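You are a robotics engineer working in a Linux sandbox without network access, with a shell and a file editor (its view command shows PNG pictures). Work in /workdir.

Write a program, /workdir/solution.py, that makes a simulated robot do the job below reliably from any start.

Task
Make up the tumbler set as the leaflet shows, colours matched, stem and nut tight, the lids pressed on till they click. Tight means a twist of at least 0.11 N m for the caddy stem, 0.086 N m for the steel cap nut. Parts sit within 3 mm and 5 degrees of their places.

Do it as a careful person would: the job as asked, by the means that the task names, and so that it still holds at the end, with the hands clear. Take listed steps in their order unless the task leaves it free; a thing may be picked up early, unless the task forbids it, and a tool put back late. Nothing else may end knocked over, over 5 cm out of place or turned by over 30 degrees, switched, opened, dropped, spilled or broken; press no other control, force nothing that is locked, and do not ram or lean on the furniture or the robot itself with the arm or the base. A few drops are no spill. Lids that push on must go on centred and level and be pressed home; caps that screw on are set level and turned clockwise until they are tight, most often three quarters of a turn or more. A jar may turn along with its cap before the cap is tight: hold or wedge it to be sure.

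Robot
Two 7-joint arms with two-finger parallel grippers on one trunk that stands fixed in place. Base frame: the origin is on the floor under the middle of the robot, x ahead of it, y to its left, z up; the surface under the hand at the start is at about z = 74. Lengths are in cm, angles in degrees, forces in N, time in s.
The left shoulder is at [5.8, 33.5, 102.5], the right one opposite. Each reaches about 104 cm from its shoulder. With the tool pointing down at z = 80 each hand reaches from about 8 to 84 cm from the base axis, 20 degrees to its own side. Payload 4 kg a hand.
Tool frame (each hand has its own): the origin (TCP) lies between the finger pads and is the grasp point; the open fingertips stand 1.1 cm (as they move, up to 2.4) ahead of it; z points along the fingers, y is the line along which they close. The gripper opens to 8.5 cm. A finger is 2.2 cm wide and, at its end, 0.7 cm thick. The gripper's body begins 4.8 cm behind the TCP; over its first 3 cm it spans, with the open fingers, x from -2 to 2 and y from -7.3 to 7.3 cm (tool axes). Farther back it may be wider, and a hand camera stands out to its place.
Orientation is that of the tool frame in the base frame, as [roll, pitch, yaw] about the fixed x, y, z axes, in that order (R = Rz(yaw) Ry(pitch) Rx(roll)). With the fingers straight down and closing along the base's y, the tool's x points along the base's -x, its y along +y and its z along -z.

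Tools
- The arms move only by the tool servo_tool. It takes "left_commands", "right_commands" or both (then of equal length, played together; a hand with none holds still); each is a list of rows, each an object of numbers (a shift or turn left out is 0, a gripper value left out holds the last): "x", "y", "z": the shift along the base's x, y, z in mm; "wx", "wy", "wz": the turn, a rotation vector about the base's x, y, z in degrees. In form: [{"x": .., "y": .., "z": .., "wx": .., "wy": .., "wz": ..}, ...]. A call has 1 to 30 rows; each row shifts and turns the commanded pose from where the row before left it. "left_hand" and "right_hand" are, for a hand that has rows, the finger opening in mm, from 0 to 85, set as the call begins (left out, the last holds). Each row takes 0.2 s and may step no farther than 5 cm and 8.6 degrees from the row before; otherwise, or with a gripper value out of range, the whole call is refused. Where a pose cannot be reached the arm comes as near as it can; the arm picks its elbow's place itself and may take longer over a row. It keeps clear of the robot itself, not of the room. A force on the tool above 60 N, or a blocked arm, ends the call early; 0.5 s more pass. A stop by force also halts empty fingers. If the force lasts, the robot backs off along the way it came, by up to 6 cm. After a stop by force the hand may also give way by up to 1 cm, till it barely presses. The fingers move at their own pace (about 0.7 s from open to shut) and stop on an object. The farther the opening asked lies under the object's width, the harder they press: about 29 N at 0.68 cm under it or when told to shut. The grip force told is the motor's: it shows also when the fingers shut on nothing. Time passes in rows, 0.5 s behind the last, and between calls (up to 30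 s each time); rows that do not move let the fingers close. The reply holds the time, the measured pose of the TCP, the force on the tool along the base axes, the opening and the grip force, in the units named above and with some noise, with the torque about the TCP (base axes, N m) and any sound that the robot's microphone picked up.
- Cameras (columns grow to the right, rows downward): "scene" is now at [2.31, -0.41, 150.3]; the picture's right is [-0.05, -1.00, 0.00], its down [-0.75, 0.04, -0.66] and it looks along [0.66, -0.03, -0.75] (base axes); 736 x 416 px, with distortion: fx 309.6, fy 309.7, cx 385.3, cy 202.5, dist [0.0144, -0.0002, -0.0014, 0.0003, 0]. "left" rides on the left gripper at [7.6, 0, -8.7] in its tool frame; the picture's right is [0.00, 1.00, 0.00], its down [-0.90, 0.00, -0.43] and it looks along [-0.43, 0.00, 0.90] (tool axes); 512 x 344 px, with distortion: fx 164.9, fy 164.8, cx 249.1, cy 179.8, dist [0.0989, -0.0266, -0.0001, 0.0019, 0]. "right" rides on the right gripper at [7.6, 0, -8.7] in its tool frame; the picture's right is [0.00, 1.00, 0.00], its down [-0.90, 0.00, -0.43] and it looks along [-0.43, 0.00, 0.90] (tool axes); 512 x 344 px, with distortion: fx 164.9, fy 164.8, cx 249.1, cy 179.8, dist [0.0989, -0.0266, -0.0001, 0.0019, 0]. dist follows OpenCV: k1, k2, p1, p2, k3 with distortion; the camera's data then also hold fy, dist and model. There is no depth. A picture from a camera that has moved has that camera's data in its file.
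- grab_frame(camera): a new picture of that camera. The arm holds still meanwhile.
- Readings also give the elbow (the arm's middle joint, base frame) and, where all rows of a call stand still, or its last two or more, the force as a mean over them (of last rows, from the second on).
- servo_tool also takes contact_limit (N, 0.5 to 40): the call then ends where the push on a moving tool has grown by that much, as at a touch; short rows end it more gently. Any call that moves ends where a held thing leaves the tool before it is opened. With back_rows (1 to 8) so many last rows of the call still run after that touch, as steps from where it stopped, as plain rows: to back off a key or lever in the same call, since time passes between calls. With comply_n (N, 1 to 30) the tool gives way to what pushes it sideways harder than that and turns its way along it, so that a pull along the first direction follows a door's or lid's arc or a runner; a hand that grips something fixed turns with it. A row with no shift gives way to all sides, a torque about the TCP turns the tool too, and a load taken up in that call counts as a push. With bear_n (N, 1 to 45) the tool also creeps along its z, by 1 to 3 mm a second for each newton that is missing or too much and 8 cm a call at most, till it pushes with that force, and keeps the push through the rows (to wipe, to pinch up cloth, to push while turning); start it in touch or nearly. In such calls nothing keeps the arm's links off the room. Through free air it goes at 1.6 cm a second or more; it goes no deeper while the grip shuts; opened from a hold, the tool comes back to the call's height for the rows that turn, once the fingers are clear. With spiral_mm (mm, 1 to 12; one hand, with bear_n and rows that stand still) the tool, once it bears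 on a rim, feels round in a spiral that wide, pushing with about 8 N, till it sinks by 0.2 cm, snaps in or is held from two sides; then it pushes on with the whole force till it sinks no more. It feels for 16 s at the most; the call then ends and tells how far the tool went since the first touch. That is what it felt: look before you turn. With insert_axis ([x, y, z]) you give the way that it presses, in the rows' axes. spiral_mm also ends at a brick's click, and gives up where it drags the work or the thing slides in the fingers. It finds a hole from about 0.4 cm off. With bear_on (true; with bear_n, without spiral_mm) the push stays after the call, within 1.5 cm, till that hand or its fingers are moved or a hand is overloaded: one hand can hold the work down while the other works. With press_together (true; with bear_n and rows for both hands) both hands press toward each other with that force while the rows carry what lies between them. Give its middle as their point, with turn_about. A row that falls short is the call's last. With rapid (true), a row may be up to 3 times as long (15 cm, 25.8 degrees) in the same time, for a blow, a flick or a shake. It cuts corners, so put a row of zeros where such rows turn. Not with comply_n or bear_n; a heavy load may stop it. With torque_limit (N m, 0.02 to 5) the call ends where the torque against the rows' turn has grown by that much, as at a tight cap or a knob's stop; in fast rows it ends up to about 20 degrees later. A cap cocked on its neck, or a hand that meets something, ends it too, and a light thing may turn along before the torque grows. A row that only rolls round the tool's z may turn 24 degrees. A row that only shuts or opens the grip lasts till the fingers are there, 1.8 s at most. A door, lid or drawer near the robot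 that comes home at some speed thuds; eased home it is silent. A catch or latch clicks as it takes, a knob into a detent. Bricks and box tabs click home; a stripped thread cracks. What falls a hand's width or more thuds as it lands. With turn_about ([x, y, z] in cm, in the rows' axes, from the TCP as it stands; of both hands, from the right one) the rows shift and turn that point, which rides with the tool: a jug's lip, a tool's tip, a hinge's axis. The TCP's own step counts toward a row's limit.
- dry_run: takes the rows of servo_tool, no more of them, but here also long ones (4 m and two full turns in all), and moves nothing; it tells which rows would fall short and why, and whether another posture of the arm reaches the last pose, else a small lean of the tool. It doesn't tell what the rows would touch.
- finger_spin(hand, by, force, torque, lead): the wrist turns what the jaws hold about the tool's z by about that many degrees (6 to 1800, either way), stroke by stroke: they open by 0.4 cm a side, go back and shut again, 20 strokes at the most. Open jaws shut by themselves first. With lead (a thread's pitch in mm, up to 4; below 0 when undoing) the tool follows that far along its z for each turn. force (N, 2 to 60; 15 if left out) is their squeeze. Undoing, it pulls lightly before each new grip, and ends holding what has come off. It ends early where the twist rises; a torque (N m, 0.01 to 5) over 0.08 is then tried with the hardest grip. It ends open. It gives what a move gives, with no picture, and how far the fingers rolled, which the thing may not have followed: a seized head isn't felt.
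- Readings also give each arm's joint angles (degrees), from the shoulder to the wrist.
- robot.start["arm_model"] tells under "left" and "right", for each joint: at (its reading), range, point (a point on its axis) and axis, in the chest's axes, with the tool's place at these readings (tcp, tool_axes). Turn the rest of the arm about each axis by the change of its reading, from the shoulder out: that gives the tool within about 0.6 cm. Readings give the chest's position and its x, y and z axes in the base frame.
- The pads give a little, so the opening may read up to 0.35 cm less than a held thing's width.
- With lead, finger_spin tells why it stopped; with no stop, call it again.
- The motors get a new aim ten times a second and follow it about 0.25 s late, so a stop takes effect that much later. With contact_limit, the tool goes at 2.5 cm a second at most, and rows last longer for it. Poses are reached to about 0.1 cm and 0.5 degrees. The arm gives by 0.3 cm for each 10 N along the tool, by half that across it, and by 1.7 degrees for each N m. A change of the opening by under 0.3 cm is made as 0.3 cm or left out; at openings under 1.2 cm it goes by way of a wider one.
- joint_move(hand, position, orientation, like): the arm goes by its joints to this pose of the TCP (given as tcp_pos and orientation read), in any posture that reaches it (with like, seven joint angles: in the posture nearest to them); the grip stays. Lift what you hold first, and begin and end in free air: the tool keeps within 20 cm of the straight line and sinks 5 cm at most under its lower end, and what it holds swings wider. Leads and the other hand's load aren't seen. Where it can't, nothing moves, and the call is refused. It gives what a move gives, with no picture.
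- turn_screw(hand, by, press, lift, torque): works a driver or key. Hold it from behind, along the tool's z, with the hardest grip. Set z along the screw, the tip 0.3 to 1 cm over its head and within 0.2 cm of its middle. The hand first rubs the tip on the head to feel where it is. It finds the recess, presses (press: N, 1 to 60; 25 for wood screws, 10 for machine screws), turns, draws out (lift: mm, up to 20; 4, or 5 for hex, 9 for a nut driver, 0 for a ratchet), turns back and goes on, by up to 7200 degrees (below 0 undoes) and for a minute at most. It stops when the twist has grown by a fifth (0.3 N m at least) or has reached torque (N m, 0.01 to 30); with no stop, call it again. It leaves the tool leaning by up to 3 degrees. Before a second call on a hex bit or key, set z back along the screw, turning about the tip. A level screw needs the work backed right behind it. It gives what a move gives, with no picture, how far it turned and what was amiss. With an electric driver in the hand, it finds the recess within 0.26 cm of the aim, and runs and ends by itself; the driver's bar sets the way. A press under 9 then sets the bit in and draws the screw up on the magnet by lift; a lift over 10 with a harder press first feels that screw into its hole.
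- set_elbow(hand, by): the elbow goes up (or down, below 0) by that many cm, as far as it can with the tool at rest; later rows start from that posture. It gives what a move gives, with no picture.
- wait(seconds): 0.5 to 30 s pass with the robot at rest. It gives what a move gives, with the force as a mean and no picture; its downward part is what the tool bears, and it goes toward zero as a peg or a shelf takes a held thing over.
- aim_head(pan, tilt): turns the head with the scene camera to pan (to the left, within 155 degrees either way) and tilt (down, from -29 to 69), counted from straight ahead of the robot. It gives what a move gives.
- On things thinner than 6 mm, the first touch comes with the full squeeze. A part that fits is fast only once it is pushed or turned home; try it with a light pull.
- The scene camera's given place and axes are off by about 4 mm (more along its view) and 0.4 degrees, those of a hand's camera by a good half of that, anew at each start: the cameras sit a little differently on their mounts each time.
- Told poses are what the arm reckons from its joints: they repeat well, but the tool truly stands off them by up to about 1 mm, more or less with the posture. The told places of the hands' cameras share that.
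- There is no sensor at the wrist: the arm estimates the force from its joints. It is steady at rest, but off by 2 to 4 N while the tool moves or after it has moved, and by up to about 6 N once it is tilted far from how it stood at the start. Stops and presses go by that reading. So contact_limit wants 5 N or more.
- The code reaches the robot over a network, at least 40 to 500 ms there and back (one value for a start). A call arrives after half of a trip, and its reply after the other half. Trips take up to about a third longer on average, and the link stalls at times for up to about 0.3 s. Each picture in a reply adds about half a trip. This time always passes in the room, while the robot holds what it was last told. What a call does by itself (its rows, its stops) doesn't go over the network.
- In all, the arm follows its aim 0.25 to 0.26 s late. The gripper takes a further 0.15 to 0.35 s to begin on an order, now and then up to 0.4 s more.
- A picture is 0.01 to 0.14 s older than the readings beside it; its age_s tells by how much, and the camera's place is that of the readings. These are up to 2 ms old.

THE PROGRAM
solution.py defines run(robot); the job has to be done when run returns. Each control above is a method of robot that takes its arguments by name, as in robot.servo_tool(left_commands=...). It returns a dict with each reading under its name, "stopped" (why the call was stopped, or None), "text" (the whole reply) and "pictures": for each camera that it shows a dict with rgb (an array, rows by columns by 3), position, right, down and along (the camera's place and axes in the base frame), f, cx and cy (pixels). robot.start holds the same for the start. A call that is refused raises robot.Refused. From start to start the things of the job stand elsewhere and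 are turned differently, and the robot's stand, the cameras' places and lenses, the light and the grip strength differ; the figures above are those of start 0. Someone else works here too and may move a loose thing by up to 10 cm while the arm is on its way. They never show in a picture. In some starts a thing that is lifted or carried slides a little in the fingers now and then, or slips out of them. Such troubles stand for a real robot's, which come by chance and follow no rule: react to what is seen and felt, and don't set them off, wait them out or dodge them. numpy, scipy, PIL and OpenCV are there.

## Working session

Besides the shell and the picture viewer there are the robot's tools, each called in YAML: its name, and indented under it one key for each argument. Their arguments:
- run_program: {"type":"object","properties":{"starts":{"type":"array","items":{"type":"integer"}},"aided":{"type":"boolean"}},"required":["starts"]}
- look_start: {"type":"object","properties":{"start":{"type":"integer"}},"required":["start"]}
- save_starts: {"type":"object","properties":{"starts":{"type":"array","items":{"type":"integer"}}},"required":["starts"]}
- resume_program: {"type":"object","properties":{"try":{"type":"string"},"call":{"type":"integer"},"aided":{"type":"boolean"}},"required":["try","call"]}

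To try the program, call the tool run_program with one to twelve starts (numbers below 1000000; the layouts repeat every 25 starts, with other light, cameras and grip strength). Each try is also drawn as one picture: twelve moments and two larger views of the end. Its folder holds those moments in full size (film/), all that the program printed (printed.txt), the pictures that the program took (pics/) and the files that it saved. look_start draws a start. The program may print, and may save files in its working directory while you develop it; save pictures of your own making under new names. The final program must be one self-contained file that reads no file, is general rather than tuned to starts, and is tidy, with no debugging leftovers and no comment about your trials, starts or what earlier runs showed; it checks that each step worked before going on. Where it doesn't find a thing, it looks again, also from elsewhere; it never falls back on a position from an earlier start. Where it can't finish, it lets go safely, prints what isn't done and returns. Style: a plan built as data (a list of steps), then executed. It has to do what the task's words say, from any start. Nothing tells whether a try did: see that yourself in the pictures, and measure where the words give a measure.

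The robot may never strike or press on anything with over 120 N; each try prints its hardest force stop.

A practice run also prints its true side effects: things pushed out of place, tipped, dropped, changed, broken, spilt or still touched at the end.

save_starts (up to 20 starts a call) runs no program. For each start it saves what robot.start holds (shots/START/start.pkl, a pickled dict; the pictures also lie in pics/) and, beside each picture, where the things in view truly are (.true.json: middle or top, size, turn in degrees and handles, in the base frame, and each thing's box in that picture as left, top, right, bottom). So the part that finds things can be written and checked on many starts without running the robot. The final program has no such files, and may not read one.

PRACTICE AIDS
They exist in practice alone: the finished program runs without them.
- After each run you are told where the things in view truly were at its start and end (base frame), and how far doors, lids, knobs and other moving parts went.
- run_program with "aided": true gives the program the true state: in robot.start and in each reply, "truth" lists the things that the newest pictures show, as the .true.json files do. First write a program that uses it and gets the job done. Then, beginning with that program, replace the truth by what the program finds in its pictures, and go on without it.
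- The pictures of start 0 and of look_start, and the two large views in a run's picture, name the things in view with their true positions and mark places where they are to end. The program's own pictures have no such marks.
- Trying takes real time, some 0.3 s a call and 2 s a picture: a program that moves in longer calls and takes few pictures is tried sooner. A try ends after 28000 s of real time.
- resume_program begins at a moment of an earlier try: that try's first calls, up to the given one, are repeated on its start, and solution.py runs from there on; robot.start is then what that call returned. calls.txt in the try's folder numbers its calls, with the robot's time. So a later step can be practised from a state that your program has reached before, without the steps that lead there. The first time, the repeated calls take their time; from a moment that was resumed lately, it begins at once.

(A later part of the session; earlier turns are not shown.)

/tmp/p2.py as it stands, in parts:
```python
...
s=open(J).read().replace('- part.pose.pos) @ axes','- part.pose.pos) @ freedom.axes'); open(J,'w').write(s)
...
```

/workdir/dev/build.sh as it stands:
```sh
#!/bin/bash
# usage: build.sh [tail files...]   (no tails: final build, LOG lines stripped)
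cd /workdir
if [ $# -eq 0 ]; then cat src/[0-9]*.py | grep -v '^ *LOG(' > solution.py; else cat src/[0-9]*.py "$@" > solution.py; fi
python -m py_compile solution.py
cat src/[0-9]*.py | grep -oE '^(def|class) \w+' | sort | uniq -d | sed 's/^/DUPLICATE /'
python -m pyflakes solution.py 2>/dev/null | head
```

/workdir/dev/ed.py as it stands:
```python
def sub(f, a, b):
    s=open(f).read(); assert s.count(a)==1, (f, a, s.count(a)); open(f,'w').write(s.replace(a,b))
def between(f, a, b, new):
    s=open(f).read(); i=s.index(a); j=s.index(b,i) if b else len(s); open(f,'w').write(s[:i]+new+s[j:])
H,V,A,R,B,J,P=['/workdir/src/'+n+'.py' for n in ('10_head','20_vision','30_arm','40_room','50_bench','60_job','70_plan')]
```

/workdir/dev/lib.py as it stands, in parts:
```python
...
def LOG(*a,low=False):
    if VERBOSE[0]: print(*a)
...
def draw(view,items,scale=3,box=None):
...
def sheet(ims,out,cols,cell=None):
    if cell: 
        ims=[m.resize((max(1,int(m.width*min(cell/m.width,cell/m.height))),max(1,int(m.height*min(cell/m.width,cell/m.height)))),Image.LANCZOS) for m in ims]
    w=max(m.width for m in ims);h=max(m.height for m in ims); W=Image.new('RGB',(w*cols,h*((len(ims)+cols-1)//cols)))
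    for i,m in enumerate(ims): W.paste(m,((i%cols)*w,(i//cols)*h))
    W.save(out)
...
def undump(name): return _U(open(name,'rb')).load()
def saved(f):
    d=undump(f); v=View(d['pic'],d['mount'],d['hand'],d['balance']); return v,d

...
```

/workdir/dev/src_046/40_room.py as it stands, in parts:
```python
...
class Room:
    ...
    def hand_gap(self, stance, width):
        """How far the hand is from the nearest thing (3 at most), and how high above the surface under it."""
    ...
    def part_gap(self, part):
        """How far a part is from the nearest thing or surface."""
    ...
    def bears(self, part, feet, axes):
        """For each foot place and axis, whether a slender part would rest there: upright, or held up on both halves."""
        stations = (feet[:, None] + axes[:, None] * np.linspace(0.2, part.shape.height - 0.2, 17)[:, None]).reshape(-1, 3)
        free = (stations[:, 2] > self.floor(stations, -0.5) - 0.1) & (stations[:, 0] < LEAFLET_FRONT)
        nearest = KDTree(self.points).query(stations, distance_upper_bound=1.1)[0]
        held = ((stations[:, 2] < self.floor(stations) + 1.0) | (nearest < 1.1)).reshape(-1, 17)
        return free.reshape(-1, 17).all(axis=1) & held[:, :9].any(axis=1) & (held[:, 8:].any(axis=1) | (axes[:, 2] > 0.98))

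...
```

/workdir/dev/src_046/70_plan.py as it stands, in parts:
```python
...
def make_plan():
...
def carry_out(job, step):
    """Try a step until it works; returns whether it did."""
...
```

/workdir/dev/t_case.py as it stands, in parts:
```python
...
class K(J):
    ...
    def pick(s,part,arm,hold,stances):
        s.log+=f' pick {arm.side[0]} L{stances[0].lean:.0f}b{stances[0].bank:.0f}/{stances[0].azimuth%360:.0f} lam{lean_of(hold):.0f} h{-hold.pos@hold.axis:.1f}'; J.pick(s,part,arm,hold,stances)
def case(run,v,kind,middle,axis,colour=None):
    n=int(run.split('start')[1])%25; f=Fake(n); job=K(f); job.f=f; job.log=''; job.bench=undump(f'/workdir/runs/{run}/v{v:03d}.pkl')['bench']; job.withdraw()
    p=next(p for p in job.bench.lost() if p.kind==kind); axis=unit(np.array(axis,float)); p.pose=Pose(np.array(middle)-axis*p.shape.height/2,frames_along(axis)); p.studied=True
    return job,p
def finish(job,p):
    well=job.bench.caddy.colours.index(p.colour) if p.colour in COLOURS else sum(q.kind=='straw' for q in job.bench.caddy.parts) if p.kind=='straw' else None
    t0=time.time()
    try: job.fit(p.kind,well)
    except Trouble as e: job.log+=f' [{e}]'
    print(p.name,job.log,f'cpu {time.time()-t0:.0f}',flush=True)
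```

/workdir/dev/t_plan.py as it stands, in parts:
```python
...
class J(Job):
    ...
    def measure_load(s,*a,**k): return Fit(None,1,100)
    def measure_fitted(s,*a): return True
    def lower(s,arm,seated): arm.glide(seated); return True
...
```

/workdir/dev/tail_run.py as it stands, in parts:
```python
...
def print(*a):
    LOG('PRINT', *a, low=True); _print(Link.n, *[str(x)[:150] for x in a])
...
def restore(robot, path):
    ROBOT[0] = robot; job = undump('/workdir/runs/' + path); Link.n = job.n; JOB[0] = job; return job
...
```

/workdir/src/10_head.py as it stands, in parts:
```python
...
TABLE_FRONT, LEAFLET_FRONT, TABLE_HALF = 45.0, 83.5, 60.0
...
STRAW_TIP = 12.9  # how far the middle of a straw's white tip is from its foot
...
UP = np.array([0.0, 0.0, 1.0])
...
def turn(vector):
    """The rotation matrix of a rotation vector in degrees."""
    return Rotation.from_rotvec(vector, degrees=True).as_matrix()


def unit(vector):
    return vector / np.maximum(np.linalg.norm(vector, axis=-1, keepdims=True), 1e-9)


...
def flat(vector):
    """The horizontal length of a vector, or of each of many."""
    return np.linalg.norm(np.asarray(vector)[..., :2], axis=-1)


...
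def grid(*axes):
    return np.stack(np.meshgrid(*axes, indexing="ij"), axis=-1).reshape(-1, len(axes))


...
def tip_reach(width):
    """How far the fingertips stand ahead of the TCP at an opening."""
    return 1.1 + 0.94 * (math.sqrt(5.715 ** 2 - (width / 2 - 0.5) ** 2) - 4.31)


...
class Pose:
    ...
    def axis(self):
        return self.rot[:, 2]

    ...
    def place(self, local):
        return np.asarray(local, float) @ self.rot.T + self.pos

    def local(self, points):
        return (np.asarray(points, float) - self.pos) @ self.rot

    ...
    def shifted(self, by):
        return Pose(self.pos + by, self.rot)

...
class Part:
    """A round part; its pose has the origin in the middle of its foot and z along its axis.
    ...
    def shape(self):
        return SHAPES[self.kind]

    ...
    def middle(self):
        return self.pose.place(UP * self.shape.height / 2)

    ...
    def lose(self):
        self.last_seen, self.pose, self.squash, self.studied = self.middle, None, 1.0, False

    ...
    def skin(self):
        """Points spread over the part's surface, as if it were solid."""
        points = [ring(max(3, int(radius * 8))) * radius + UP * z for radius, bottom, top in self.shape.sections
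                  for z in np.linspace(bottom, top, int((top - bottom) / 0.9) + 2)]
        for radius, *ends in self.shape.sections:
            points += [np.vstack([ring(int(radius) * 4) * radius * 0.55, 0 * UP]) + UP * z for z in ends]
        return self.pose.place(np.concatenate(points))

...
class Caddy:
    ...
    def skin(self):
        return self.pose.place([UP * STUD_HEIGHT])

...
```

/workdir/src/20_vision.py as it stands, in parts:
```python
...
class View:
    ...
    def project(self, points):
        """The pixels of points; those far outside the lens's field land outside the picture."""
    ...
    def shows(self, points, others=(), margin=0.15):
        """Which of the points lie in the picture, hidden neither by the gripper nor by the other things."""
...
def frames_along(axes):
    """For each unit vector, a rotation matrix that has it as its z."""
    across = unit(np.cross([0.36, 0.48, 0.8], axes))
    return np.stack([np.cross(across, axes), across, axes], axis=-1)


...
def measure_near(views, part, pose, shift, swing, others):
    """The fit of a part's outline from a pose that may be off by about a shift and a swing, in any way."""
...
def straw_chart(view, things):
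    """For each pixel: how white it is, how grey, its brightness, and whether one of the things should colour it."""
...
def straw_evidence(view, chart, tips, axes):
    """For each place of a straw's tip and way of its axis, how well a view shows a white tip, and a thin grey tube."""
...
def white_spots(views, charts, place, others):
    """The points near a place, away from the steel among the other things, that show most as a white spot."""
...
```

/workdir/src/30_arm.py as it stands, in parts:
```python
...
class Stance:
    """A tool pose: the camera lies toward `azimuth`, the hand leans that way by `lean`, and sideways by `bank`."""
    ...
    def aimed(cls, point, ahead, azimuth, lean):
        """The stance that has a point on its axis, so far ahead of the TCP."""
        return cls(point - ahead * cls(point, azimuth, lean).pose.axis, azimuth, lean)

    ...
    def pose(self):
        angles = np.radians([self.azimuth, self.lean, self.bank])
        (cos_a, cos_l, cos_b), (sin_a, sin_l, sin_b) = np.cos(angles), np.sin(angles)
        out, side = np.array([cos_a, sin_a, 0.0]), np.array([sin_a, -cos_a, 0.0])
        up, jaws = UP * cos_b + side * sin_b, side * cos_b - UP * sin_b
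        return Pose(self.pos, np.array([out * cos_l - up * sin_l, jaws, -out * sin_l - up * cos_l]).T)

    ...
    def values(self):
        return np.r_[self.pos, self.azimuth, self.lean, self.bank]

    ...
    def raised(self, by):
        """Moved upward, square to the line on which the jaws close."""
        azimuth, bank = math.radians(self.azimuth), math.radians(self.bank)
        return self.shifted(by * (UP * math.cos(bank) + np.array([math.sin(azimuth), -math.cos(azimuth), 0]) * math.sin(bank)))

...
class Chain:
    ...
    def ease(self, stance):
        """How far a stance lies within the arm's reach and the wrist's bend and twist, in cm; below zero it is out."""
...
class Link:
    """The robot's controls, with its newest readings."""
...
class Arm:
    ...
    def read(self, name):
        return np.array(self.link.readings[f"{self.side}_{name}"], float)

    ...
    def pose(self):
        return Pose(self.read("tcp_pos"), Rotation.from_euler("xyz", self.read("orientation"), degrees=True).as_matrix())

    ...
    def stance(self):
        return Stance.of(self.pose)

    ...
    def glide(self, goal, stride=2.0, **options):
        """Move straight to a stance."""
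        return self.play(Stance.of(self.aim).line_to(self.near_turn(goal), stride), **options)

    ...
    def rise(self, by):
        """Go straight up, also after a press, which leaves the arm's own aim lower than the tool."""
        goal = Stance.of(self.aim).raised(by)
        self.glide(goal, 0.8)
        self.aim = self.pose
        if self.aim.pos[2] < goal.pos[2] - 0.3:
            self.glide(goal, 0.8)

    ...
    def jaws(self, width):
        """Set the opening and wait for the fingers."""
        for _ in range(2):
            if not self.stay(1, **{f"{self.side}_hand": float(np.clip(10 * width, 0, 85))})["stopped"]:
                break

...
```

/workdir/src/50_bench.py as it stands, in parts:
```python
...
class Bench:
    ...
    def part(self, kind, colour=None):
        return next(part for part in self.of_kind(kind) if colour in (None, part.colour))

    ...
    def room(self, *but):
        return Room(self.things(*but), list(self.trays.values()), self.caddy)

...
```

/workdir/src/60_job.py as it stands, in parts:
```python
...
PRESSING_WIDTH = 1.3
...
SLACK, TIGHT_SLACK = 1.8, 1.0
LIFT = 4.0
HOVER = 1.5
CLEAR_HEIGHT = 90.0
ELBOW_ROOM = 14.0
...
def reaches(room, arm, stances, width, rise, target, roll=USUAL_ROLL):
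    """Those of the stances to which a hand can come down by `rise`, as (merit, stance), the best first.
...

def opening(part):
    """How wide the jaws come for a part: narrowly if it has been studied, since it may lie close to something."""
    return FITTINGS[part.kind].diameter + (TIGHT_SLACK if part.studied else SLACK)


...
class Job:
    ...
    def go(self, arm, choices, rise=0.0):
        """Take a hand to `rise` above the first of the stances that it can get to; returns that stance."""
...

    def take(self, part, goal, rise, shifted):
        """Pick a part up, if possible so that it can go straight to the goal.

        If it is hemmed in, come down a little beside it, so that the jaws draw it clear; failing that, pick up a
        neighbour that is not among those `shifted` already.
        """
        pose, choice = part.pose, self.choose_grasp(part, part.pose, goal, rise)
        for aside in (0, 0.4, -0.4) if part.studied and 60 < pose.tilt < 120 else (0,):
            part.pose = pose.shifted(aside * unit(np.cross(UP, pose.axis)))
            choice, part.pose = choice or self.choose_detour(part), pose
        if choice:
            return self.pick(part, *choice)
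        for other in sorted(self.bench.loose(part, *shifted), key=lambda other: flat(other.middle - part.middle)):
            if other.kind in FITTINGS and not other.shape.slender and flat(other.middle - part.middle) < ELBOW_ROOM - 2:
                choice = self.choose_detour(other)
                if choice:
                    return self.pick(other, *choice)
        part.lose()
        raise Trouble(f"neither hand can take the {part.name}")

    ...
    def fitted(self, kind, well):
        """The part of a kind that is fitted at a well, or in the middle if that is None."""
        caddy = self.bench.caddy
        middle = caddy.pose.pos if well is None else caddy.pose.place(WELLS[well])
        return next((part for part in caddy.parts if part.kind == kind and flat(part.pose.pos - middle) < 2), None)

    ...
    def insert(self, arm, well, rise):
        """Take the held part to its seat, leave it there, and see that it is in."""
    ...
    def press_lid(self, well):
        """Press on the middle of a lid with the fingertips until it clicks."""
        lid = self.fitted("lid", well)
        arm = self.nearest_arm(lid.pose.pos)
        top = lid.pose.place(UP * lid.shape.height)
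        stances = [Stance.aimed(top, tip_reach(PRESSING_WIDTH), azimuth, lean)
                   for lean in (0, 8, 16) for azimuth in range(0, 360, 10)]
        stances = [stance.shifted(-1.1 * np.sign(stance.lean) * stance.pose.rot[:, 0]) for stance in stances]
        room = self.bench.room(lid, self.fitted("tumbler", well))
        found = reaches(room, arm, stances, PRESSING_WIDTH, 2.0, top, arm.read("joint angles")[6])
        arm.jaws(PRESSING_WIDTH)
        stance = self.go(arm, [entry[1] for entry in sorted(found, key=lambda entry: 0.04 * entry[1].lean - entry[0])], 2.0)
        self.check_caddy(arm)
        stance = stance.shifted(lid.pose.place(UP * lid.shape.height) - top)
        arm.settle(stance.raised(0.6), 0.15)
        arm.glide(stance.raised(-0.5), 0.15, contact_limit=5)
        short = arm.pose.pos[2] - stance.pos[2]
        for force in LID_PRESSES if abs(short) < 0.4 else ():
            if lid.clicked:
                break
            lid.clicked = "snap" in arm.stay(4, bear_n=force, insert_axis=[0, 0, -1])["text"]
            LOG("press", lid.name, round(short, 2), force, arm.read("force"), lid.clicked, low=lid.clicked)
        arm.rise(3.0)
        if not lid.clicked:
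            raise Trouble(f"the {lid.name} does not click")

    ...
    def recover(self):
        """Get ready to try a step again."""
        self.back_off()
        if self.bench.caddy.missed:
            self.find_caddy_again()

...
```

View /tmp/a.png

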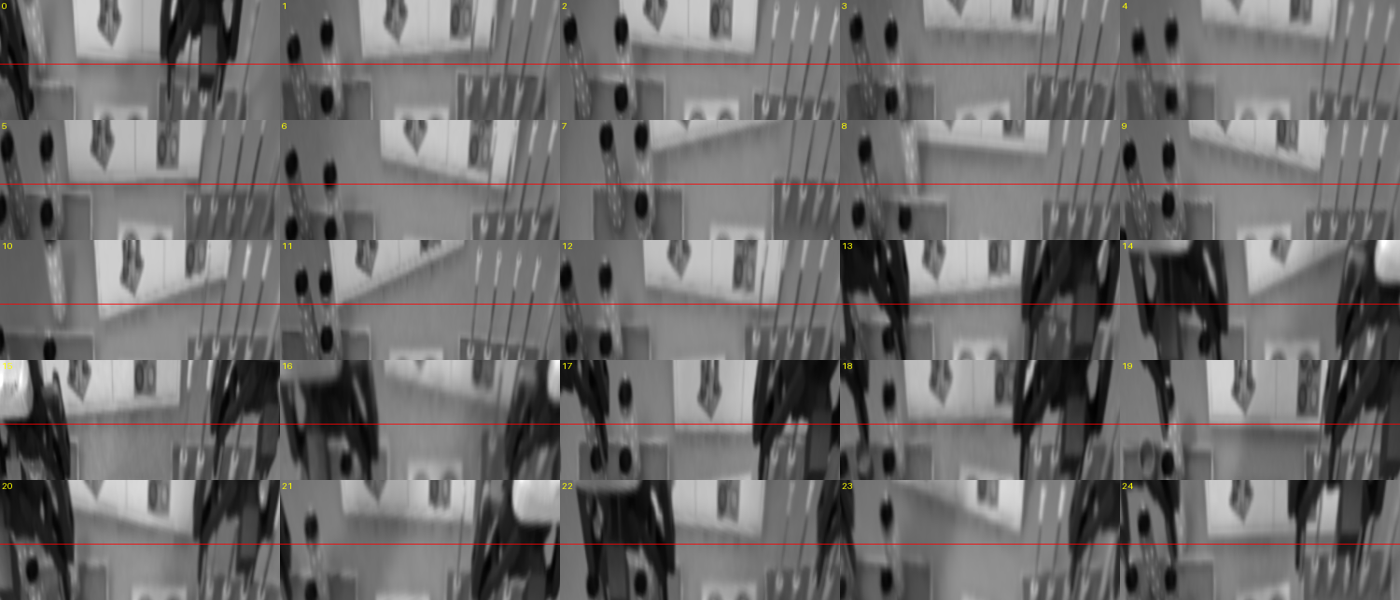

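```bash
cd /workdir && cat dev/t_straw_data.py; cat > /tmp/s1.py <<'E'
import sys,re,os; sys.path.insert(0,'/workdir/dev')
from lib import *
ims=[]
for r,ns,foot,tipdir in (('046_start12',(1400,1403,1407),None,[57.6,-3.6,83.1]),('046_start22',(1333,1336,1340),None,[54.8,-13.0,83.1]),('046_start20',None,None,[60.9,-5.15,76.7])):
    if ns is None: ns=[n for n in range(915,938) if os.path.exists(f'/workdir/runs/{r}/v{n}.pkl')][-3:]
    vs=[saved(f'/workdir/runs/{r}/v{n}.pkl') for n in ns]; b=vs[-1][1]['bench']; vs=[v for v,_ in vs]; room=b.room(); p=Part('straw','steel')
    c=np.array(tipdir)
    if c[2]>80:
        w=unit((b.caddy.pose.pos-c)*[1,1,0]); cands=[unit(UP+0.24*turn(UP*a)@w) for a in range(-60,61,5)]
    else: cands=[np.array([-1,0.03,0.02])]
    charts=[straw_chart(v,room.things) for v in vs]
    ev=lambda q:np.array([straw_evidence(v,ch,q.place([UP*STRAW_TIP]),q.axis[None]) for v,ch in zip(vs,charts)])[...,0]
    poses=[Pose(c-7.1*a,frames_along(a)) for a in cands]
    q=max(poses,key=lambda q:ev(q)[:,0].sum())
    fit=measure_near(vs,p,q,0.4,2.5,room.things); q=fit.pose; p.pose=q
    print(r,ns,p.middle,q.axis,round(fit.support,2),fit.points,'ev',ev(q).T,'bears',room.bears(p,q.pos[None],q.axis[None]),'shown tip',[v.shows(q.place([UP*STRAW_TIP]),room.things)[0] for v in vs],[round(v.shows(p.skin(),room.things).mean(),2) for v in vs])
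    print([round(np.linalg.norm(t-q.place(UP*STRAW_TIP)),1) for t in islice(white_spots(vs,charts,c*[1,1,0]+UP*75.25,room.things),25)])
    for v,ch in zip(vs,charts):
        k=v.project(p.middle); box=(k[0]-60,k[1]-50,k[0]+60,k[1]+70)
        ims.append(draw(v,[(p,q,room.things)],2,box)); ims.append(Image.fromarray((ch[...,0]*255).astype(np.uint8)).crop(box).resize((240,240)))
sheet(ims,'/tmp/a.png',6)
E
python /tmp/s1.py
```

```text
# dataset: all looks while a straw is astray, with its true pose
import sys; sys.path.insert(0,'/workdir/dev')
from lib import *
import os,re
def true_axis(t):
    y,k=np.radians([t['yaw'],t['tilt']]); return y,k
rows=[]
for run in ['043_start11']+[f'044_start{i}' for i in range(8)]:
    fs=sorted(int(f[1:-4]) for f in os.listdir('runs/'+run) if f[0]=='v' and f.endswith('.pkl'))
    for l in open(f'runs/{run}/log.txt'):
        m=re.match(r'! (\d+) \d+ study straw \[(.*?)\] \[(.*?)\] \[(.*?)\] (\S+) (\d+) (\d)',l)
        if m:
            n=int(m[1]); k=int(m[7]); ns=[f for f in fs if f<=n][-k:]
            d=undump(f'runs/{run}/v{ns[-1]:03d}.pkl'); tr={}
            for q in ns:
                for t in undump(f'runs/{run}/v{q:03d}.pkl')['truth'] or []:
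                    if 'straw' in t['name'] and t['tilt']>3: tr[tuple(t['centre'])]=t
            rows.append(dict(run=run,ns=ns,place=np.array(m[2].split(),float),mid=np.array(m[3].split(),float),axis=np.array(m[4].split(),float),sup=float(m[5]),truth=list(tr.values())))
pickle.dump(rows,open('/tmp/straw_rows.pkl','wb'))
print(len(rows))
for r in rows:
    for t in r['truth']:
        if np.linalg.norm(r['mid']-t['centre'])<0.3 and r['sup']>.7: print(r['run'],r['ns'][-1],r['axis'],round(bearing_of(r['axis'])),t['yaw'],t['tilt'],t['centre'])
046_start12 (1400, 1403, 1407) [57.56 -3.7  83.09] [0.04 0.22 0.98] 0.78 194 ev [[0.07 0.   0.14]
 [0.06 0.   0.27]] bears [False] shown tip [np.True_, np.False_, np.True_] [np.float64(0.48), np.float64(0.0), np.float64(0.94)]
[np.float64(23.6), np.float64(18.4), np.float64(22.3), np.float64(17.2), np.float64(23.7), np.float64(19.6), np.float64(20.9), np.float64(22.4), np.float64(20.9), np.float64(21.5), np.float64(19.6), np.float64(22.5), np.float64(16.0), np.float64(15.2), np.float64(22.5), np.float64(6.7), np.float64(16.0), np.float64(13.9), np.float64(13.5), np.float64(12.5), np.float64(21.6), np.float64(12.4), np.float64(10.5), np.float64(4.4), np.float64(4.6)]
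046_start22 (1333, 1336, 1340) [ 54.77 -13.09  83.12] [0.24 0.04 0.97] 0.83 254 ev [[0.5  0.   0.03]
 [0.06 0.08 0.01]] bears [ True] shown tip [np.True_, np.True_, np.True_] [np.float64(0.92), np.float64(0.52), np.float64(0.52)]
[np.float64(1.1), np.float64(6.5), np.float64(18.5), np.float64(9.2), np.float64(12.8), np.float64(15.5), np.float64(20.1), np.float64(10.9), np.float64(1.7), np.float64(16.8), np.float64(4.3), np.float64(14.0), np.float64(7.9), np.float64(2.9), np.float64(17.9), np.float64(16.2), np.float64(11.6), np.float64(19.2), np.float64(19.1), np.float64(9.9), np.float64(12.8), np.float64(20.8), np.float64(8.4), np.float64(2.5), np.float64(3.6)]
046_start20 [930, 933, 937] [60.91 -5.11 76.54] [-1.    0.03  0.02] 0.76 167 ev [[0.34 0.34 0.  ]
 [0.11 0.42 0.31]] bears [ True] shown tip [np.True_, np.False_, np.False_] [np.float64(0.48), np.float64(0.34), np.float64(0.34)]
[np.float64(19.8), np.float64(19.9), np.float64(3.4), np.float64(18.7), np.float64(1.8), np.float64(17.4), np.float64(18.2), np.float64(18.9), np.float64(14.5), np.float64(5.8), np.float64(13.9), np.float64(18.1), np.float64(15.0), np.float64(11.1), np.float64(0.6), np.float64(9.8), np.float64(18.1), np.float64(16.8), np.float64(13.2), np.float64(18.8), np.float64(13.1), np.float64(13.4), np.float64(11.2), np.float64(13.7), np.float64(9.8)]
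```

View /tmp/a.png

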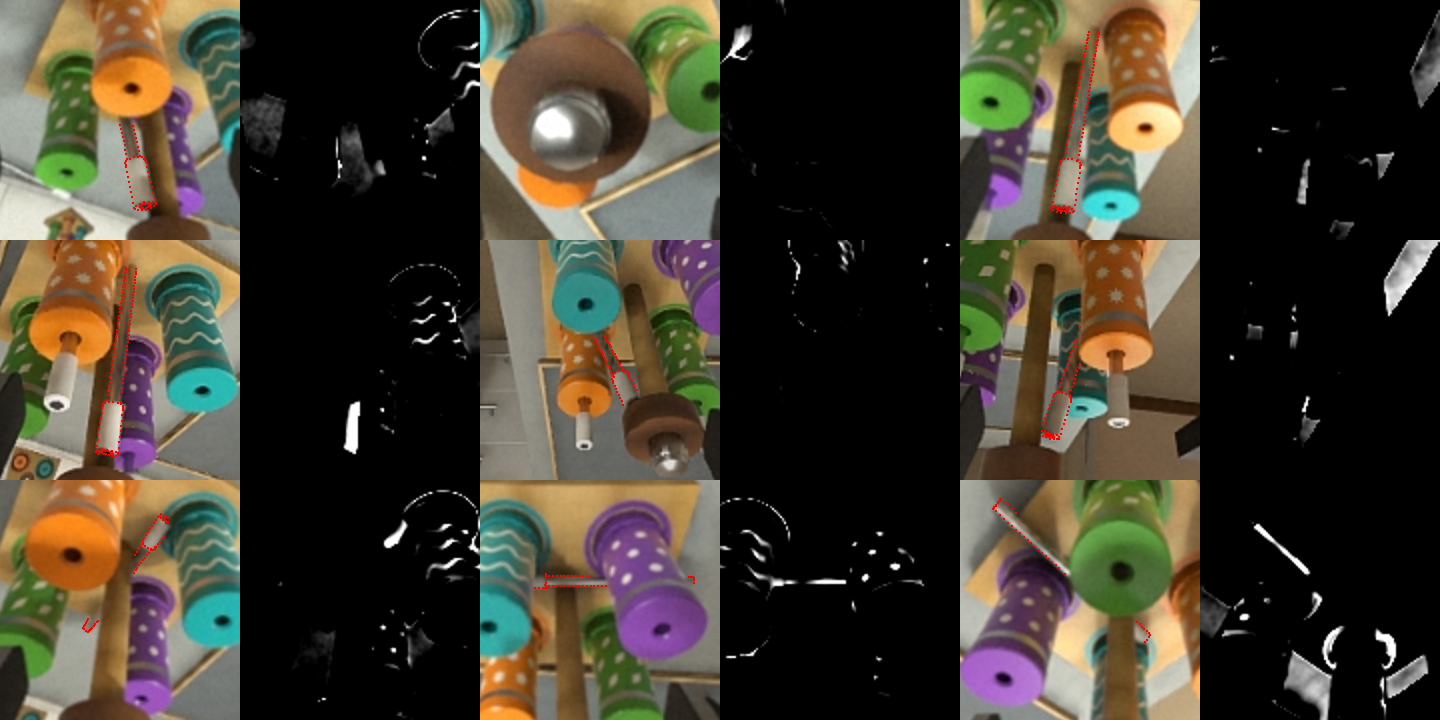

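```bash
cd /workdir && cat > /tmp/p5.py <<'E'
exec(open('/workdir/dev/ed.py').read())
sub(J,'''def opening(part):''','''def pressing_stances(point, width, leans):
    """Stances all round that have the fingertips on a point; their lower edge, if the hand leans."""
    stances = [Stance.aimed(point, tip_reach(width), azimuth, lean) for lean in leans for azimuth in range(0, 360, 10)]
    return [stance.shifted(-1.1 * np.sign(stance.lean) * stance.pose.rot[:, 0]) for stance in stances]


def opening(part):''')
sub(J,'''        stances = [Stance.aimed(top, tip_reach(PRESSING_WIDTH), azimuth, lean)
                   for lean in (0, 8, 16) for azimuth in range(0, 360, 10)]
        stances = [stance.shifted(-1.1 * np.sign(stance.lean) * stance.pose.rot[:, 0]) for stance in stances]
        room = self.bench.room(lid, self.fitted("tumbler", well))
''','''        stances = pressing_stances(top, PRESSING_WIDTH, (0, 8, 16))
        room = self.bench.room(lid, self.fitted("tumbler", well))
''')
sub(J,'''    def take(self, part, goal, rise, shifted):
        """Pick a part up, if possible so that it can go straight to the goal.

        If it is hemmed in, come down a little beside it, so that the jaws draw it clear; failing that, pick up a
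        neighbour that is not among those `shifted` already.
        """''','''    def drag_out(self, part):
        """Press on an end of a lying slender part and draw it lengthwise, away from the caddy; returns whether it can."""
        room, half = self.bench.room(part), part.shape.height / 2
        for end in sorted((1, -1), key=lambda end: -flat(part.middle + end * part.pose.axis - self.bench.caddy.pose.pos)):
            top = part.middle + end * (half - 0.7) * part.pose.axis + UP * part.shape.radius
            way = end * DRAG * unit(part.pose.axis * [1, 1, 0])
            if (part.middle + way)[0] < TABLE_FRONT + 2 or room.part_gap(replace(part, pose=part.pose.shifted(way))) < -0.5:
                continue
            for arm in sorted(self.arms, key=lambda arm: flat(arm.chain.shoulder - top)):
                stances = [stance for _, stance in reaches(room, arm, pressing_stances(top, 0, (0, 20, 35, 50)), 0, 2, top)
                           if abs(stance.pose.rot[:, 1] @ unit(way)) < 0.3 and arm.chain.ease(stance.shifted(way)) > 0
                           and all(room.hand_gap(stance.shifted(share * way), 0)[0] > 0.3 for share in (0.3, 0.6, 1))]
                arm.jaws(0)
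                if self.way(arm, stances, 2):
                    arm.glide(self.go(arm, stances, 2).raised(-0.6), 0.15, contact_limit=5)
                    LOG("drag", part.name, arm.side, arm.stance.values, way, low=True)
                    arm.glide(arm.stance.shifted(way), 0.3, bear_n=DRAG_PRESS, insert_axis=[0, 0, -1])
                    part.pose = part.pose.shifted(way)
                    part.lose()
                    arm.rise(2.0)
                    return True
        return False

    def take(self, part, goal, rise, shifted):
        """Pick a part up, if possible so that it can go straight to the goal.

        If it is hemmed in, come down a little beside it, so that the jaws draw it clear; failing that, drag it out, or
        pick up a neighbour that is not among those `shifted` already.
        """''')
sub(J,'''            return self.pick(part, *choice)
        for other in sorted''','''            return self.pick(part, *choice)
        if part.shape.slender and 60 < pose.tilt < 120 and self.drag_out(part):
            return None
        for other in sorted''')
sub(J,'''LIFT = 4.0
''','''LIFT = 4.0
DRAG, DRAG_PRESS = 5.0, 6.0
''')
E
python /tmp/p5.py; cat dev/t_case.py; cat dev/fake.py | head -60
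```

```text
# planner on a saved state: case(run, vfile, kind, colour, middle, axis) -> job, part
import sys; args=sys.argv[1:]; sys.argv=sys.argv[:1]
exec(open('/workdir/dev/t_plan.py').read())
class K(J):
    def let_go(s,arm,foot,width=None):
        s.laid=arm.pose@arm.hold; s.log+=f' t{s.laid.tilt:.0f}'; p=arm.load; m=s.laid.place(UP*p.shape.height/2); m[2]=s.bench.room(p).floor(m[None])[0]; t=s.laid.tilt; s.laid=p.shape.resting(m,bearing_of(s.laid.axis),0 if t<62 else p.shape.lying if t<120 else 180); J.let_go(s,arm,foot)
    def find(s,part,seat=None): part.pose=s.laid; part.studied=True
    def pick(s,part,arm,hold,stances):
        s.log+=f' pick {arm.side[0]} L{stances[0].lean:.0f}b{stances[0].bank:.0f}/{stances[0].azimuth%360:.0f} lam{lean_of(hold):.0f} h{-hold.pos@hold.axis:.1f}'; J.pick(s,part,arm,hold,stances)
def case(run,v,kind,middle,axis,colour=None):
    n=int(run.split('start')[1])%25; f=Fake(n); job=K(f); job.f=f; job.log=''; job.bench=undump(f'/workdir/runs/{run}/v{v:03d}.pkl')['bench']; job.withdraw()
    p=next(p for p in job.bench.lost() if p.kind==kind); axis=unit(np.array(axis,float)); p.pose=Pose(np.array(middle)-axis*p.shape.height/2,frames_along(axis)); p.studied=True
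    return job,p
def finish(job,p):
    well=job.bench.caddy.colours.index(p.colour) if p.colour in COLOURS else sum(q.kind=='straw' for q in job.bench.caddy.parts) if p.kind=='straw' else None
    t0=time.time()
    try: job.fit(p.kind,well)
    except Trouble as e: job.log+=f' [{e}]'
    print(p.name,job.log,f'cpu {time.time()-t0:.0f}',flush=True)
"""Kinematic stand-in for planner tests (dev only)."""
import sys; sys.path.insert(0,'/workdir/dev')
from lib import *
class Refused(Exception): pass
class Fake:
    Refused=Refused
    def __init__(s,n):
        s.start=pickle.load(open(f'/workdir/shots/{n}/start.pkl','rb')); s.clock=0; s.calls=0
        s.C={h:Chain(s.start,h) for h in ('left','right')}; s.q={h:np.array(s.start[h+'_joint angles']) for h in s.C}
        s.aim={h:s.C[h].forward(s.q[h])[0] for h in s.C}; s.w={h:8.5 for h in s.C}
    def elbow(s,h,q):
        C=s.C[h]; link=Pose(np.zeros(3))
        for p,r in list(zip(C.points,turn(C.axes*(q-C.rest)[:,None])))[:3]: link=link@Pose(p-r@p,r)
        return link.place(C.points[3])
    def reply(s):
        r=dict(stopped=None,text='',clock=s.clock); s.calls+=1
        for h in s.C:
            t=s.C[h].forward(s.q[h])[0]
            r.update({h+'_tcp_pos':t.pos,h+'_orientation':Rotation.from_matrix(t.rot).as_euler('xyz',degrees=True),h+'_joint angles':s.q[h],h+'_width':s.w[h],h+'_elbow':s.elbow(h,s.q[h]),h+'_force':np.zeros(3)})
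        return r
    def ik(s,h,g):
        C=s.C[h]; q=s.q[h]
        for _ in range(3):
            t,_,J=C.forward(q); m=np.r_[(g.pos-t.pos)/100,Rotation.from_matrix(g.rot@t.rot.T).as_rotvec()]
            q=q+np.degrees(J.T@np.linalg.solve(J@J.T+1e-5*np.eye(6),m))
        if np.any(q<C.limits[:,0]-.5) or np.any(q>C.limits[:,1]+.5): s.bad=getattr(s,'bad',0)+1; s.bad==1 and print('   FAKE: limit',h,q.round())
        s.q[h]=q
    def servo_tool(s,**k):
        for h in s.C:
            if h+'_hand' in k: s.w[h]=k[h+'_hand']/10
            for r in k.get(h+'_commands',[]):
                d=np.array([r.get(a,0) for a in 'xyz'])/10; w=np.array([r.get('w'+a,0) for a in 'xyz'])
                if np.linalg.norm(d)>5 or np.linalg.norm(w)>8.6: raise Refused(f'row too long {d} {w}')
                s.aim[h]=Pose(s.aim[h].pos+d,turn(w)@s.aim[h].rot); s.clock+=.2
                if d.any() or w.any(): s.ik(h,s.aim[h])
        s.clock+=.9; return s.reply()
    def set_elbow(s,hand,by):
        C=s.C[hand]; goal=s.elbow(hand,s.q[hand])[2]+by
        for _ in range(80):
            q=s.q[hand]; n=np.linalg.svd(C.forward(q)[2])[2][-1]*2; z=s.elbow(hand,q)[2]
            c=min((q+n,q-n),key=lambda x:abs(s.elbow(hand,x)[2]-goal))
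            if abs(s.elbow(hand,c)[2]-goal)>=abs(z-goal) or np.any(c<C.limits[:,0]) or np.any(c>C.limits[:,1]): break
            s.q[hand]=c; s.ik(hand,s.aim[hand])
        s.clock+=2; return s.reply()
    def grab_frame(s,camera): return dict(pictures={camera:s.scene})
    def joint_move(s,hand,position,orientation,like):
        s.q[hand]=np.array(like,float); s.aim[hand]=Pose(np.array(position),Rotation.from_euler('xyz',orientation,degrees=True).as_matrix()); s.ik(hand,s.aim[hand]); s.ik(hand,s.aim[hand]); return s.reply()
```

```bash
cd /workdir && grep -E 'CHECKPOINT|DROP' runs/046_start13/log.txt | tail -4; ls runs/046_start13/v13[23]*; bash dev/lg.sh 046_start13 1320 1324 | cut -c1-120; grep -E '^ *132[0-4]' runs/046_start13/calls.txt | cut -c1-120; awk '/^class Link/,/^class Arm/' src/30_arm.py; cat > dev/e24.py <<'E'
def after_drop(robot, run, ck, v, last=99):
    job = restore(robot, f'{run}/ck_{ck:02d}.pkl'); job.link.readings = dict(robot.start)
    job.bench = undump(f'/workdir/runs/{run}/v{v:03d}.pkl')['bench']; Link.n = v
    for arm in job.arms: arm.load = None; arm.aim = arm.pose
    job.recover()
    for step in make_plan()[ck:last + 1]:
        if not carry_out(job, step): print('gave up'); break
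E
cat > /tmp/t6.py <<'E'
TRIES = 3
def run(robot): after_drop(robot, '046_start13', 25, V)
E
cat > /tmp/c2.py <<'E'
exec(open('/workdir/dev/t_case.py').read())
import os
def stay(arm,*a,**k): pass
for run,lo,mid,ax in (('046_start13',1323,[55.35,-1.45,76.65],[0.7,-0.71,0.02]),('046_start20',925,[60.9,-5.15,76.7],[-1,0.03,0.02])):
    v=next(n for n in range(lo,lo+20) if os.path.exists(f'/workdir/runs/{run}/v{n}.pkl'))
    job,p=case(run,v,'straw',mid,ax); VERBOSE[0]=0
    lose=Part.lose
    def find(part,seat=None): part.pose=Pose(part.last_seen-7.1*unit(np.array(ax)),frames_along(unit(np.array(ax)))) if job.log.endswith('drag') else job.laid; part.studied=True
    job.find=find; dr=job.drag_out
    def drag(part):
        r=dr(part); job.log+=' '+str([a.stance.values.round() for a in job.arms if a.stance.pos[2]<99])+' drag'*r; return r
    job.drag_out=drag
    finish(job,p)
E
export OMP_NUM_THREADS=1; timeout 550 python /tmp/c2.py
```

```text
! 1189 2156 DROP straw [60.28 -9.62 93.25] 8/15
  1307 2411 CHECKPOINT 25
! 1321 2444 DROP straw [53.33 -2.06 98.8 ] 15/21
  1657 3340 CHECKPOINT 26
runs/046_start13/v1325.pkl
runs/046_start13/v1330.pkl
runs/046_start13/v1334.pkl
runs/046_start13/v1338.pkl
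 1320 2442 servo r [54.98, -6.48, 107.28] F [-1.5, -1.2, 0.1] w 1.11 44.0 
 1321 2444 servo r {'right_hand': 20.0} [54.34, -2.72, 105.25] F [-0.7, -0.9, 0.7] w 1.96 0.0 
! 1321 2444 DROP straw [53.33 -2.06 98.8 ] 15/21
 1322 2446 servo r [54.34, -2.72, 105.25] F [-0.7, -0.9, 0.7] w 1.96 0.1 
! 1322 2446 PRINT put the near left straw in: the straw slipped out (on purpose)
 1322 2446 route right [[54, -3, 105, 148, 6, 0], [63, -2, 100, 165, 12, 0]]
 1323 2447 servo r [63.09, -2.07, 99.98] F [-0.8, -0.5, 0.7] w 1.96 0.2 
 1324 2448 servo r [63.07, -2.09, 100.02] F [-0.6, -0.7, 0.5] w 1.96 0.1 
1320 2442.5 s servo_tool
1321 2443.9 s servo_tool
1322 2445.5 s servo_tool
1323 2447.0 s servo_tool
1324 2448.4 s servo_tool
class Link:
    """The robot's controls, with its newest readings."""

    def __init__(self, robot):
        self.robot, self.readings = robot, dict(robot.start)

    def call(self, control, **arguments):
        try:
            reply = getattr(self.robot, control)(**arguments)
        except self.robot.Refused as refusal:
            raise Trouble(f"{control} was refused: {refusal}") from None
        self.readings.update(reply)
        return reply

    def picture(self, camera):
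        return self.call("grab_frame", camera=camera)["pictures"][camera]


class Arm:Traceback (most recent call last):
  File "/tmp/c2.py", line 13, in <module>
    finish(job,p)
    ~~~~~~^^^^^^^
  File "<string>", line 17, in finish
  File "<string>", line 2533, in fit
  File "<string>", line 2370, in fetch
  File "<string>", line 2332, in take
  File "/tmp/c2.py", line 11, in drag
    r=dr(part); job.log+=' '+str([a.stance.values.round() for a in job.arms if a.stance.pos[2]<99])+' drag'*r; return r
  File "<string>", line 2309, in drag_out
  File "<string>", line 1368, in jaws
  File "<string>", line 1336, in stay
  File "<string>", line 1290, in servo
  File "<string>", line 1239, in call
  File "<string>", line 23, in servo
AttributeError: 'Fake' object has no attribute 'gripw'
```

```bash
cd /workdir && sed -i "s/job,p=case(run,v,'straw',mid,ax);/job,p=case(run,v,'straw',mid,ax); job.f.gripw=0;/" /tmp/c2.py; export OMP_NUM_THREADS=1; timeout 550 python /tmp/c2.py
```

```text
straw  [] [neither hand can take the straw] cpu 15Traceback (most recent call last):
  File "/tmp/c2.py", line 13, in <module>
    finish(job,p)
    ~~~~~~^^^^^^^
  File "<string>", line 17, in finish
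  File "<string>", line 2535, in fit
  File "<string>", line 2519, in insert
  File "<string>", line 2519, in <genexpr>
  File "<string>", line 2483, in line_up
  File "<string>", line 2465, in find_foot
  File "<string>", line 1043, in measure_foot
AttributeError: 'NoneType' object has no attribute 'read'
```

```bash
cd /workdir && sed -i 's/^    def measure_fitted(s,\*a): return True/    def measure_fitted(s,*a): return True\n    def find_foot(s,*a): pass/' dev/t_plan.py; cat > /tmp/c3.py <<'E'
exec(open('/workdir/dev/t_case.py').read())
job,part=case('046_start13',1325,'straw',[55.35,-1.45,76.65],[0.7,-0.71,0.02])
room=job.bench.room(part); half=7.1; cad=job.bench.caddy.pose
print(cad.pos,cad.yaw,cad.local(part.pose.pos),cad.local(part.pose.place(UP*14.2)),room.part_gap(part))
for end in (1,-1):
    top = part.middle + end * (half - 0.7) * part.pose.axis + UP * part.shape.radius
    way = end * DRAG * unit(part.pose.axis * [1, 1, 0])
    print(end,top,part.middle+way,room.part_gap(replace(part, pose=part.pose.shifted(way))))
    for lean in (0,20,35,50,60):
        ss=[s for s in pressing_stances(top,0,(lean,)) if abs(s.pose.rot[:,1]@unit(way))<0.3]
        print(lean,[(round(s.azimuth),np.round(room.hand_gap(s,0),1).tolist(),[round(a.chain.ease(s)) for a in job.arms]) for s in ss if room.hand_gap(s,0)[0]>0])
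E
export OMP_NUM_THREADS=1; timeout 550 python /tmp/c3.py; grep -n -A8 'def hand_boxes' src/10_head.py
```

```text
[57.69  0.24 76.2 ] -0.17093894919353916 [-7.33  3.34  0.31] [ 2.67 -6.74  0.59] -0.09184830410711697
1 [59.84 -6.01 77.38] [58.86 -5.01 76.65] -0.09184830410711697
0 []
20 []
35 []
50 []
60 []
-1 [50.86  3.11 77.12] [51.84  2.11 76.65] -0.05893575317459465
0 []
20 []
35 []
50 []
60 []
145:def hand_boxes(width):
146-    """The gripper at an opening, as boxes (lower corner, upper corner) in the tool frame."""
147-    half, tip = width / 2, tip_reach(width)
148-    finger = [((-1.1, half, tip - 1.5), (1.1, half + 0.8, tip)),
149-              ((-1.1, half, tip - 3.8), (1.1, half + 1.2, tip - 1.5)),
150-              ((-1.8, half - 0.2, tip - 5.2), (1.8, half + 3.2, tip - 3.8)),
151-              ((-2.0, max(half - 1.6, 0), -7.8), (2.0, min(half + 4.4, 7.3), tip - 5.2))]
152-    mirrored = [((lo[0], -hi[1], lo[2]), (hi[0], -lo[1], hi[2])) for lo, hi in finger]
153-    body = [((-2.0, -3.6, -7.8), (2.0, 3.6, -4.8)),
```

```bash
cd /workdir && cat > /tmp/p6.py <<'E'
exec(open('/workdir/dev/ed.py').read())
between(J,'''    def drag_out(self, part):''','''    def take(self''','''    def drags(self, part):
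        """The ways to draw a lying part along its length with the shut fingertips, as (arm, stances, shift).

        Those that lead away from the caddy come first, and of them the long ones.
        """
        room, along = self.bench.room(part), unit(part.pose.axis * [1, 1, 0])
        along *= math.copysign(1, along @ (part.middle - self.bench.caddy.pose.pos))
        for shift in along * grid([1, -1], DRAGS).prod(axis=1)[:, None]:
            moved = replace(part, pose=part.pose.shifted(shift))
            if moved.middle[0] > TABLE_FRONT + 2 and room.part_gap(moved) > -0.5:
                for arm, height in product(self.arms, np.linspace(0.7, part.shape.height - 0.7, 11)):
                    top = part.pose.place(UP * height) + UP * part.shape.radius
                    stances = [stance for stance in pressing_stances(top, 0, (10, 35, 55))
                               if all(room.hand_gap(stance.shifted(share * shift), 0)[0] > 0.3 for share in (0, 1, 0.5))
                               and arm.chain.ease(stance.shifted(shift)) > 0]
                    yield arm, [stance for _, stance in reaches(room, arm, stances, 0, 2.0, top)], shift

    def drag_out(self, part):
        """Drag a slender part out of a narrow place, after which it has to be found again; returns whether it can."""
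        for arm, stances, shift in self.drags(part):
            if stances:
                arm.jaws(0)
            if self.way(arm, stances, 2.0):
                arm.glide(self.go(arm, stances, 2.0).raised(-0.6), 0.15, contact_limit=5)
                LOG("drag", part.name, arm.side, arm.stance.values, shift, low=True)
                arm.glide(arm.stance.shifted(shift), 0.3, bear_n=DRAG_PRESS, insert_axis=[0, 0, -1])
                part.pose = part.pose.shifted(shift)
                part.lose()
                arm.rise(2.0)
                return True
        return False

''')
sub(J,'DRAG, DRAG_PRESS = 5.0, 6.0','DRAGS, DRAG_PRESS = (5.0, 3.0, 1.8), 6.0')
E
python /tmp/p6.py; export OMP_NUM_THREADS=1; timeout 550 python /tmp/c2.py
```

```text
straw  [] [neither hand can take the straw] cpu 30
straw  [] [neither hand can take the straw] cpu 31
```

```bash
cd /workdir && cat > /tmp/c3.py <<'E'
exec(open('/workdir/dev/t_case.py').read())
for a in (('046_start13',1325,'straw',[55.35,-1.45,76.65],[0.7,-0.71,0.02]),('046_start20',926,'straw',[60.9,-5.15,76.7],[-1,0.03,0.02])):
  try: job,part=case(*a)
  except Exception as e: job,part=case(a[0],930,*a[2:])
  room=job.bench.room(part); half=7.1; cad=job.bench.caddy.pose
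  print(cad.pos,cad.yaw,cad.local(part.pose.pos),cad.local(part.pose.place(UP*14.2)),room.part_gap(part))
  for h in np.linspace(0.7,13.5,11):
    top = part.pose.place(UP*h) + UP * part.shape.radius
    print(round(h,1),cad.local(top),[(lean,)+max((round(room.hand_gap(s,0)[0],1),round(s.azimuth),round(min(a.chain.ease(s) for a in job.arms)),round(max(a.chain.ease(s) for a in job.arms))) for s in pressing_stances(top,0,(lean,))) for lean in (10,35,55,70)])
E
export OMP_NUM_THREADS=1; timeout 550 python /tmp/c3.py | sed 's/np.float64//g; s/[()]//g'
```

```text
[57.69  0.24 76.2 ] -0.17093894919353916 [-7.33  3.34  0.31] [ 2.67 -6.74  0.59] -0.09184830410711697
0.7 [-6.84  2.85  0.92] [10, 0.0, 350, 11, 14, 35, 0.0, 350, 0, 1, 55, 0.0, 350, -14, -10, 70, 0.1, 220, -25, -2]
2.0 [-5.94  1.94  0.95] [10, 0.0, 350, 11, 12, 35, 0.0, 350, -3, 1, 55, 0.0, 350, -14, -10, 70, 0.0, 350, -19, -14]
3.3 [-5.04  1.03  0.97] [10, 0.0, 350, 11, 11, 35, 0.0, 350, -7, 1, 55, 0.1, 190, -3, 7, 70, 0.3, 200, -16, 1]
4.5 [-4.13  0.12  1.  ] [10, 0.0, 350, 10, 10, 35, 0.0, 350, -7, 0, 55, 0.0, 350, -14, -11, 70, 0.5, 180, -3, -3]
5.8 [-3.23 -0.79  1.03] [10, 0.0, 350, 9, 10, 35, 0.0, 350, -7, -1, 55, 0.0, 350, -14, -11, 70, 0.0, 350, -19, -15]
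7.1 [-2.33 -1.7   1.05] [10, 0.0, 350, 7, 10, 35, 0.0, 350, -7, -3, 55, 0.0, 350, -14, -11, 70, 0.0, 350, -19, -15]
8.4 [-1.43 -2.6   1.08] [10, 0.0, 350, 6, 9, 35, 0.0, 350, -7, -6, 55, 0.0, 350, -14, -11, 70, 0.0, 350, -19, -15]
9.7 [-0.53 -3.51  1.1 ] [10, 0.0, 350, 5, 9, 35, 0.0, 350, -7, -6, 55, 0.0, 350, -15, -12, 70, 0.2, 270, -13, 11]
10.9 [ 0.37 -4.42  1.13] [10, 0.0, 350, 4, 9, 35, 0.0, 350, -9, -6, 55, 0.0, 350, -17, -12, 70, 0.7, 270, -15, 12]
12.2 [ 1.27 -5.33  1.15] [10, 0.0, 350, 2, 8, 35, 0.0, 350, -10, -6, 55, 0.1, 270, -12, 8, 70, 0.1, 280, -19, 13]
13.5 [ 2.17 -6.24  1.18] [10, 0.0, 350, 1, 8, 35, 0.0, 350, -11, -6, 55, 0.0, 350, -19, -12, 70, 0.1, 250, -10, 5]
[58.08 -6.52 76.2 ] -0.6601942434831649 [9.9  1.27 0.36] [-4.29  1.53  0.64] -0.009391883922276634
0.7 [9.2  1.29 0.97] [10, 0.6, 350, -5, 1, 35, 1.4, 330, -18, -7, 55, 0.4, 60, -18, -4, 70, 0.0, 350, -30, -23]
2.0 [7.92 1.31 1.  ] [10, 0.0, 350, -4, 2, 35, 0.8, 0, -15, -11, 55, 0.0, 350, -24, -17, 70, 0.0, 350, -29, -22]
3.3 [6.64 1.33 1.02] [10, 0.0, 350, -3, 3, 35, 0.2, 350, -15, -8, 55, 0.0, 350, -23, -16, 70, 0.0, 350, -28, -21]
4.5 [5.36 1.36 1.05] [10, 0.0, 350, -1, 4, 35, 0.0, 350, -14, -7, 55, 0.0, 350, -22, -15, 70, 0.0, 350, -27, -19]
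5.8 [4.08 1.38 1.07] [10, 0.0, 350, 0, 5, 35, 0.0, 350, -13, -6, 55, 0.0, 350, -21, -13, 70, 0.0, 350, -26, -18]
7.1 [2.81 1.4  1.1 ] [10, 0.0, 350, 1, 6, 35, 0.0, 350, -11, -6, 55, 0.0, 350, -20, -12, 70, 0.0, 350, -24, -17]
8.4 [1.53 1.43 1.13] [10, 0.0, 350, 2, 8, 35, 0.0, 350, -10, -6, 55, 0.0, 350, -18, -12, 70, 0.0, 350, -23, -16]
9.7 [0.25 1.45 1.15] [10, 0.0, 350, 3, 9, 35, 0.0, 350, -9, -6, 55, 0.0, 350, -17, -12, 70, 0.0, 350, -22, -16]
10.9 [-1.03  1.47  1.18] [10, 0.0, 350, 4, 10, 35, 0.0, 350, -8, -6, 55, 0.0, 350, -16, -12, 70, 0.0, 350, -21, -16]
12.2 [-2.31  1.5   1.2 ] [10, 0.0, 350, 5, 11, 35, 0.0, 350, -7, -1, 55, 0.0, 350, -15, -12, 70, 0.0, 350, -20, -16]
13.5 [-3.59  1.52  1.23] [10, 0.0, 350, 6, 12, 35, 0.0, 350, -7, 1, 55, 0.0, 350, -14, -12, 70, 0.0, 350, -19, -16]
```

```bash
cd /workdir && sed -i 's/pressing_stances(top, 0, (10, 35, 55))/pressing_stances(top, 0, (0, 15, 35, 55))/' src/60_job.py; grep -E 'CHECKPOINT|DROP' runs/046_start20/log.txt | tail -9 | head -3; ls runs/046_start20/v9[12]*; bash dev/lg.sh 046_start20 918 924 | cut -c1-120; export OMP_NUM_THREADS=1; timeout 550 python /tmp/c2.py
```

```text
  888 1808 CHECKPOINT 22
! 900 1836 DROP straw [64.99 -6.61 95.42] 7/12
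  1348 3055 CHECKPOINT 23
runs/046_start20/v911.pkl
runs/046_start20/v914.pkl
runs/046_start20/v918.pkl
runs/046_start20/v921.pkl
runs/046_start20/v925.pkl
 918 1882 route right [[69, -24, 92, 180, 15, 0], [72, -29, 92, 75, -15, 0]]
 919 1886 servo r [71.87, -28.86, 92.47] F [1.0, -1.1, 1.5] w 8.53 0.1 
 920 1888 servo r [71.87, -28.82, 92.46] F [1.3, -2.3, 1.2] w 8.53 0.1 
 921 1888 route right [[72, -29, 92, 75, -15, 0], [69, -22, 92, -30, -15, 0]]
 922 1893 servo r [69.14, -22.09, 92.51] F [1.0, -0.9, -0.3] w 8.53 0.0 
 923 1895 set_e r {'by': -4.594260452076256} [69.16, -22.14, 92.4] F [-0.3, 0.3, 0.1] w 8.53 0.1 
 924 1897 servo r [69.16, -22.12, 92.52] F [-0.6, 0.0, 0.9] w 8.53 0.0 
straw  [] [neither hand can take the straw] cpu 36
straw  [array([72., -5., 82.,  0.,  0., -0.])] drag pick r L1b0/358 lam90 h4.3 * t89 ss:r1/290 pick l L-29b0/290 lam60 h13.7 t0 ss:l60/80 cpu 31
```

```bash
cd /workdir && ls runs/046_start20/v90*; cat > /tmp/t6.py <<'E'
TRIES = 4
def run(robot): after_drop(robot, '046_start20', 22, 911, 22)
E
bash dev/build.sh dev/tail_run.py dev/e24.py /tmp/t6.py
```

```text
runs/046_start20/v904.pkl
runs/046_start20/v908.pkl
```

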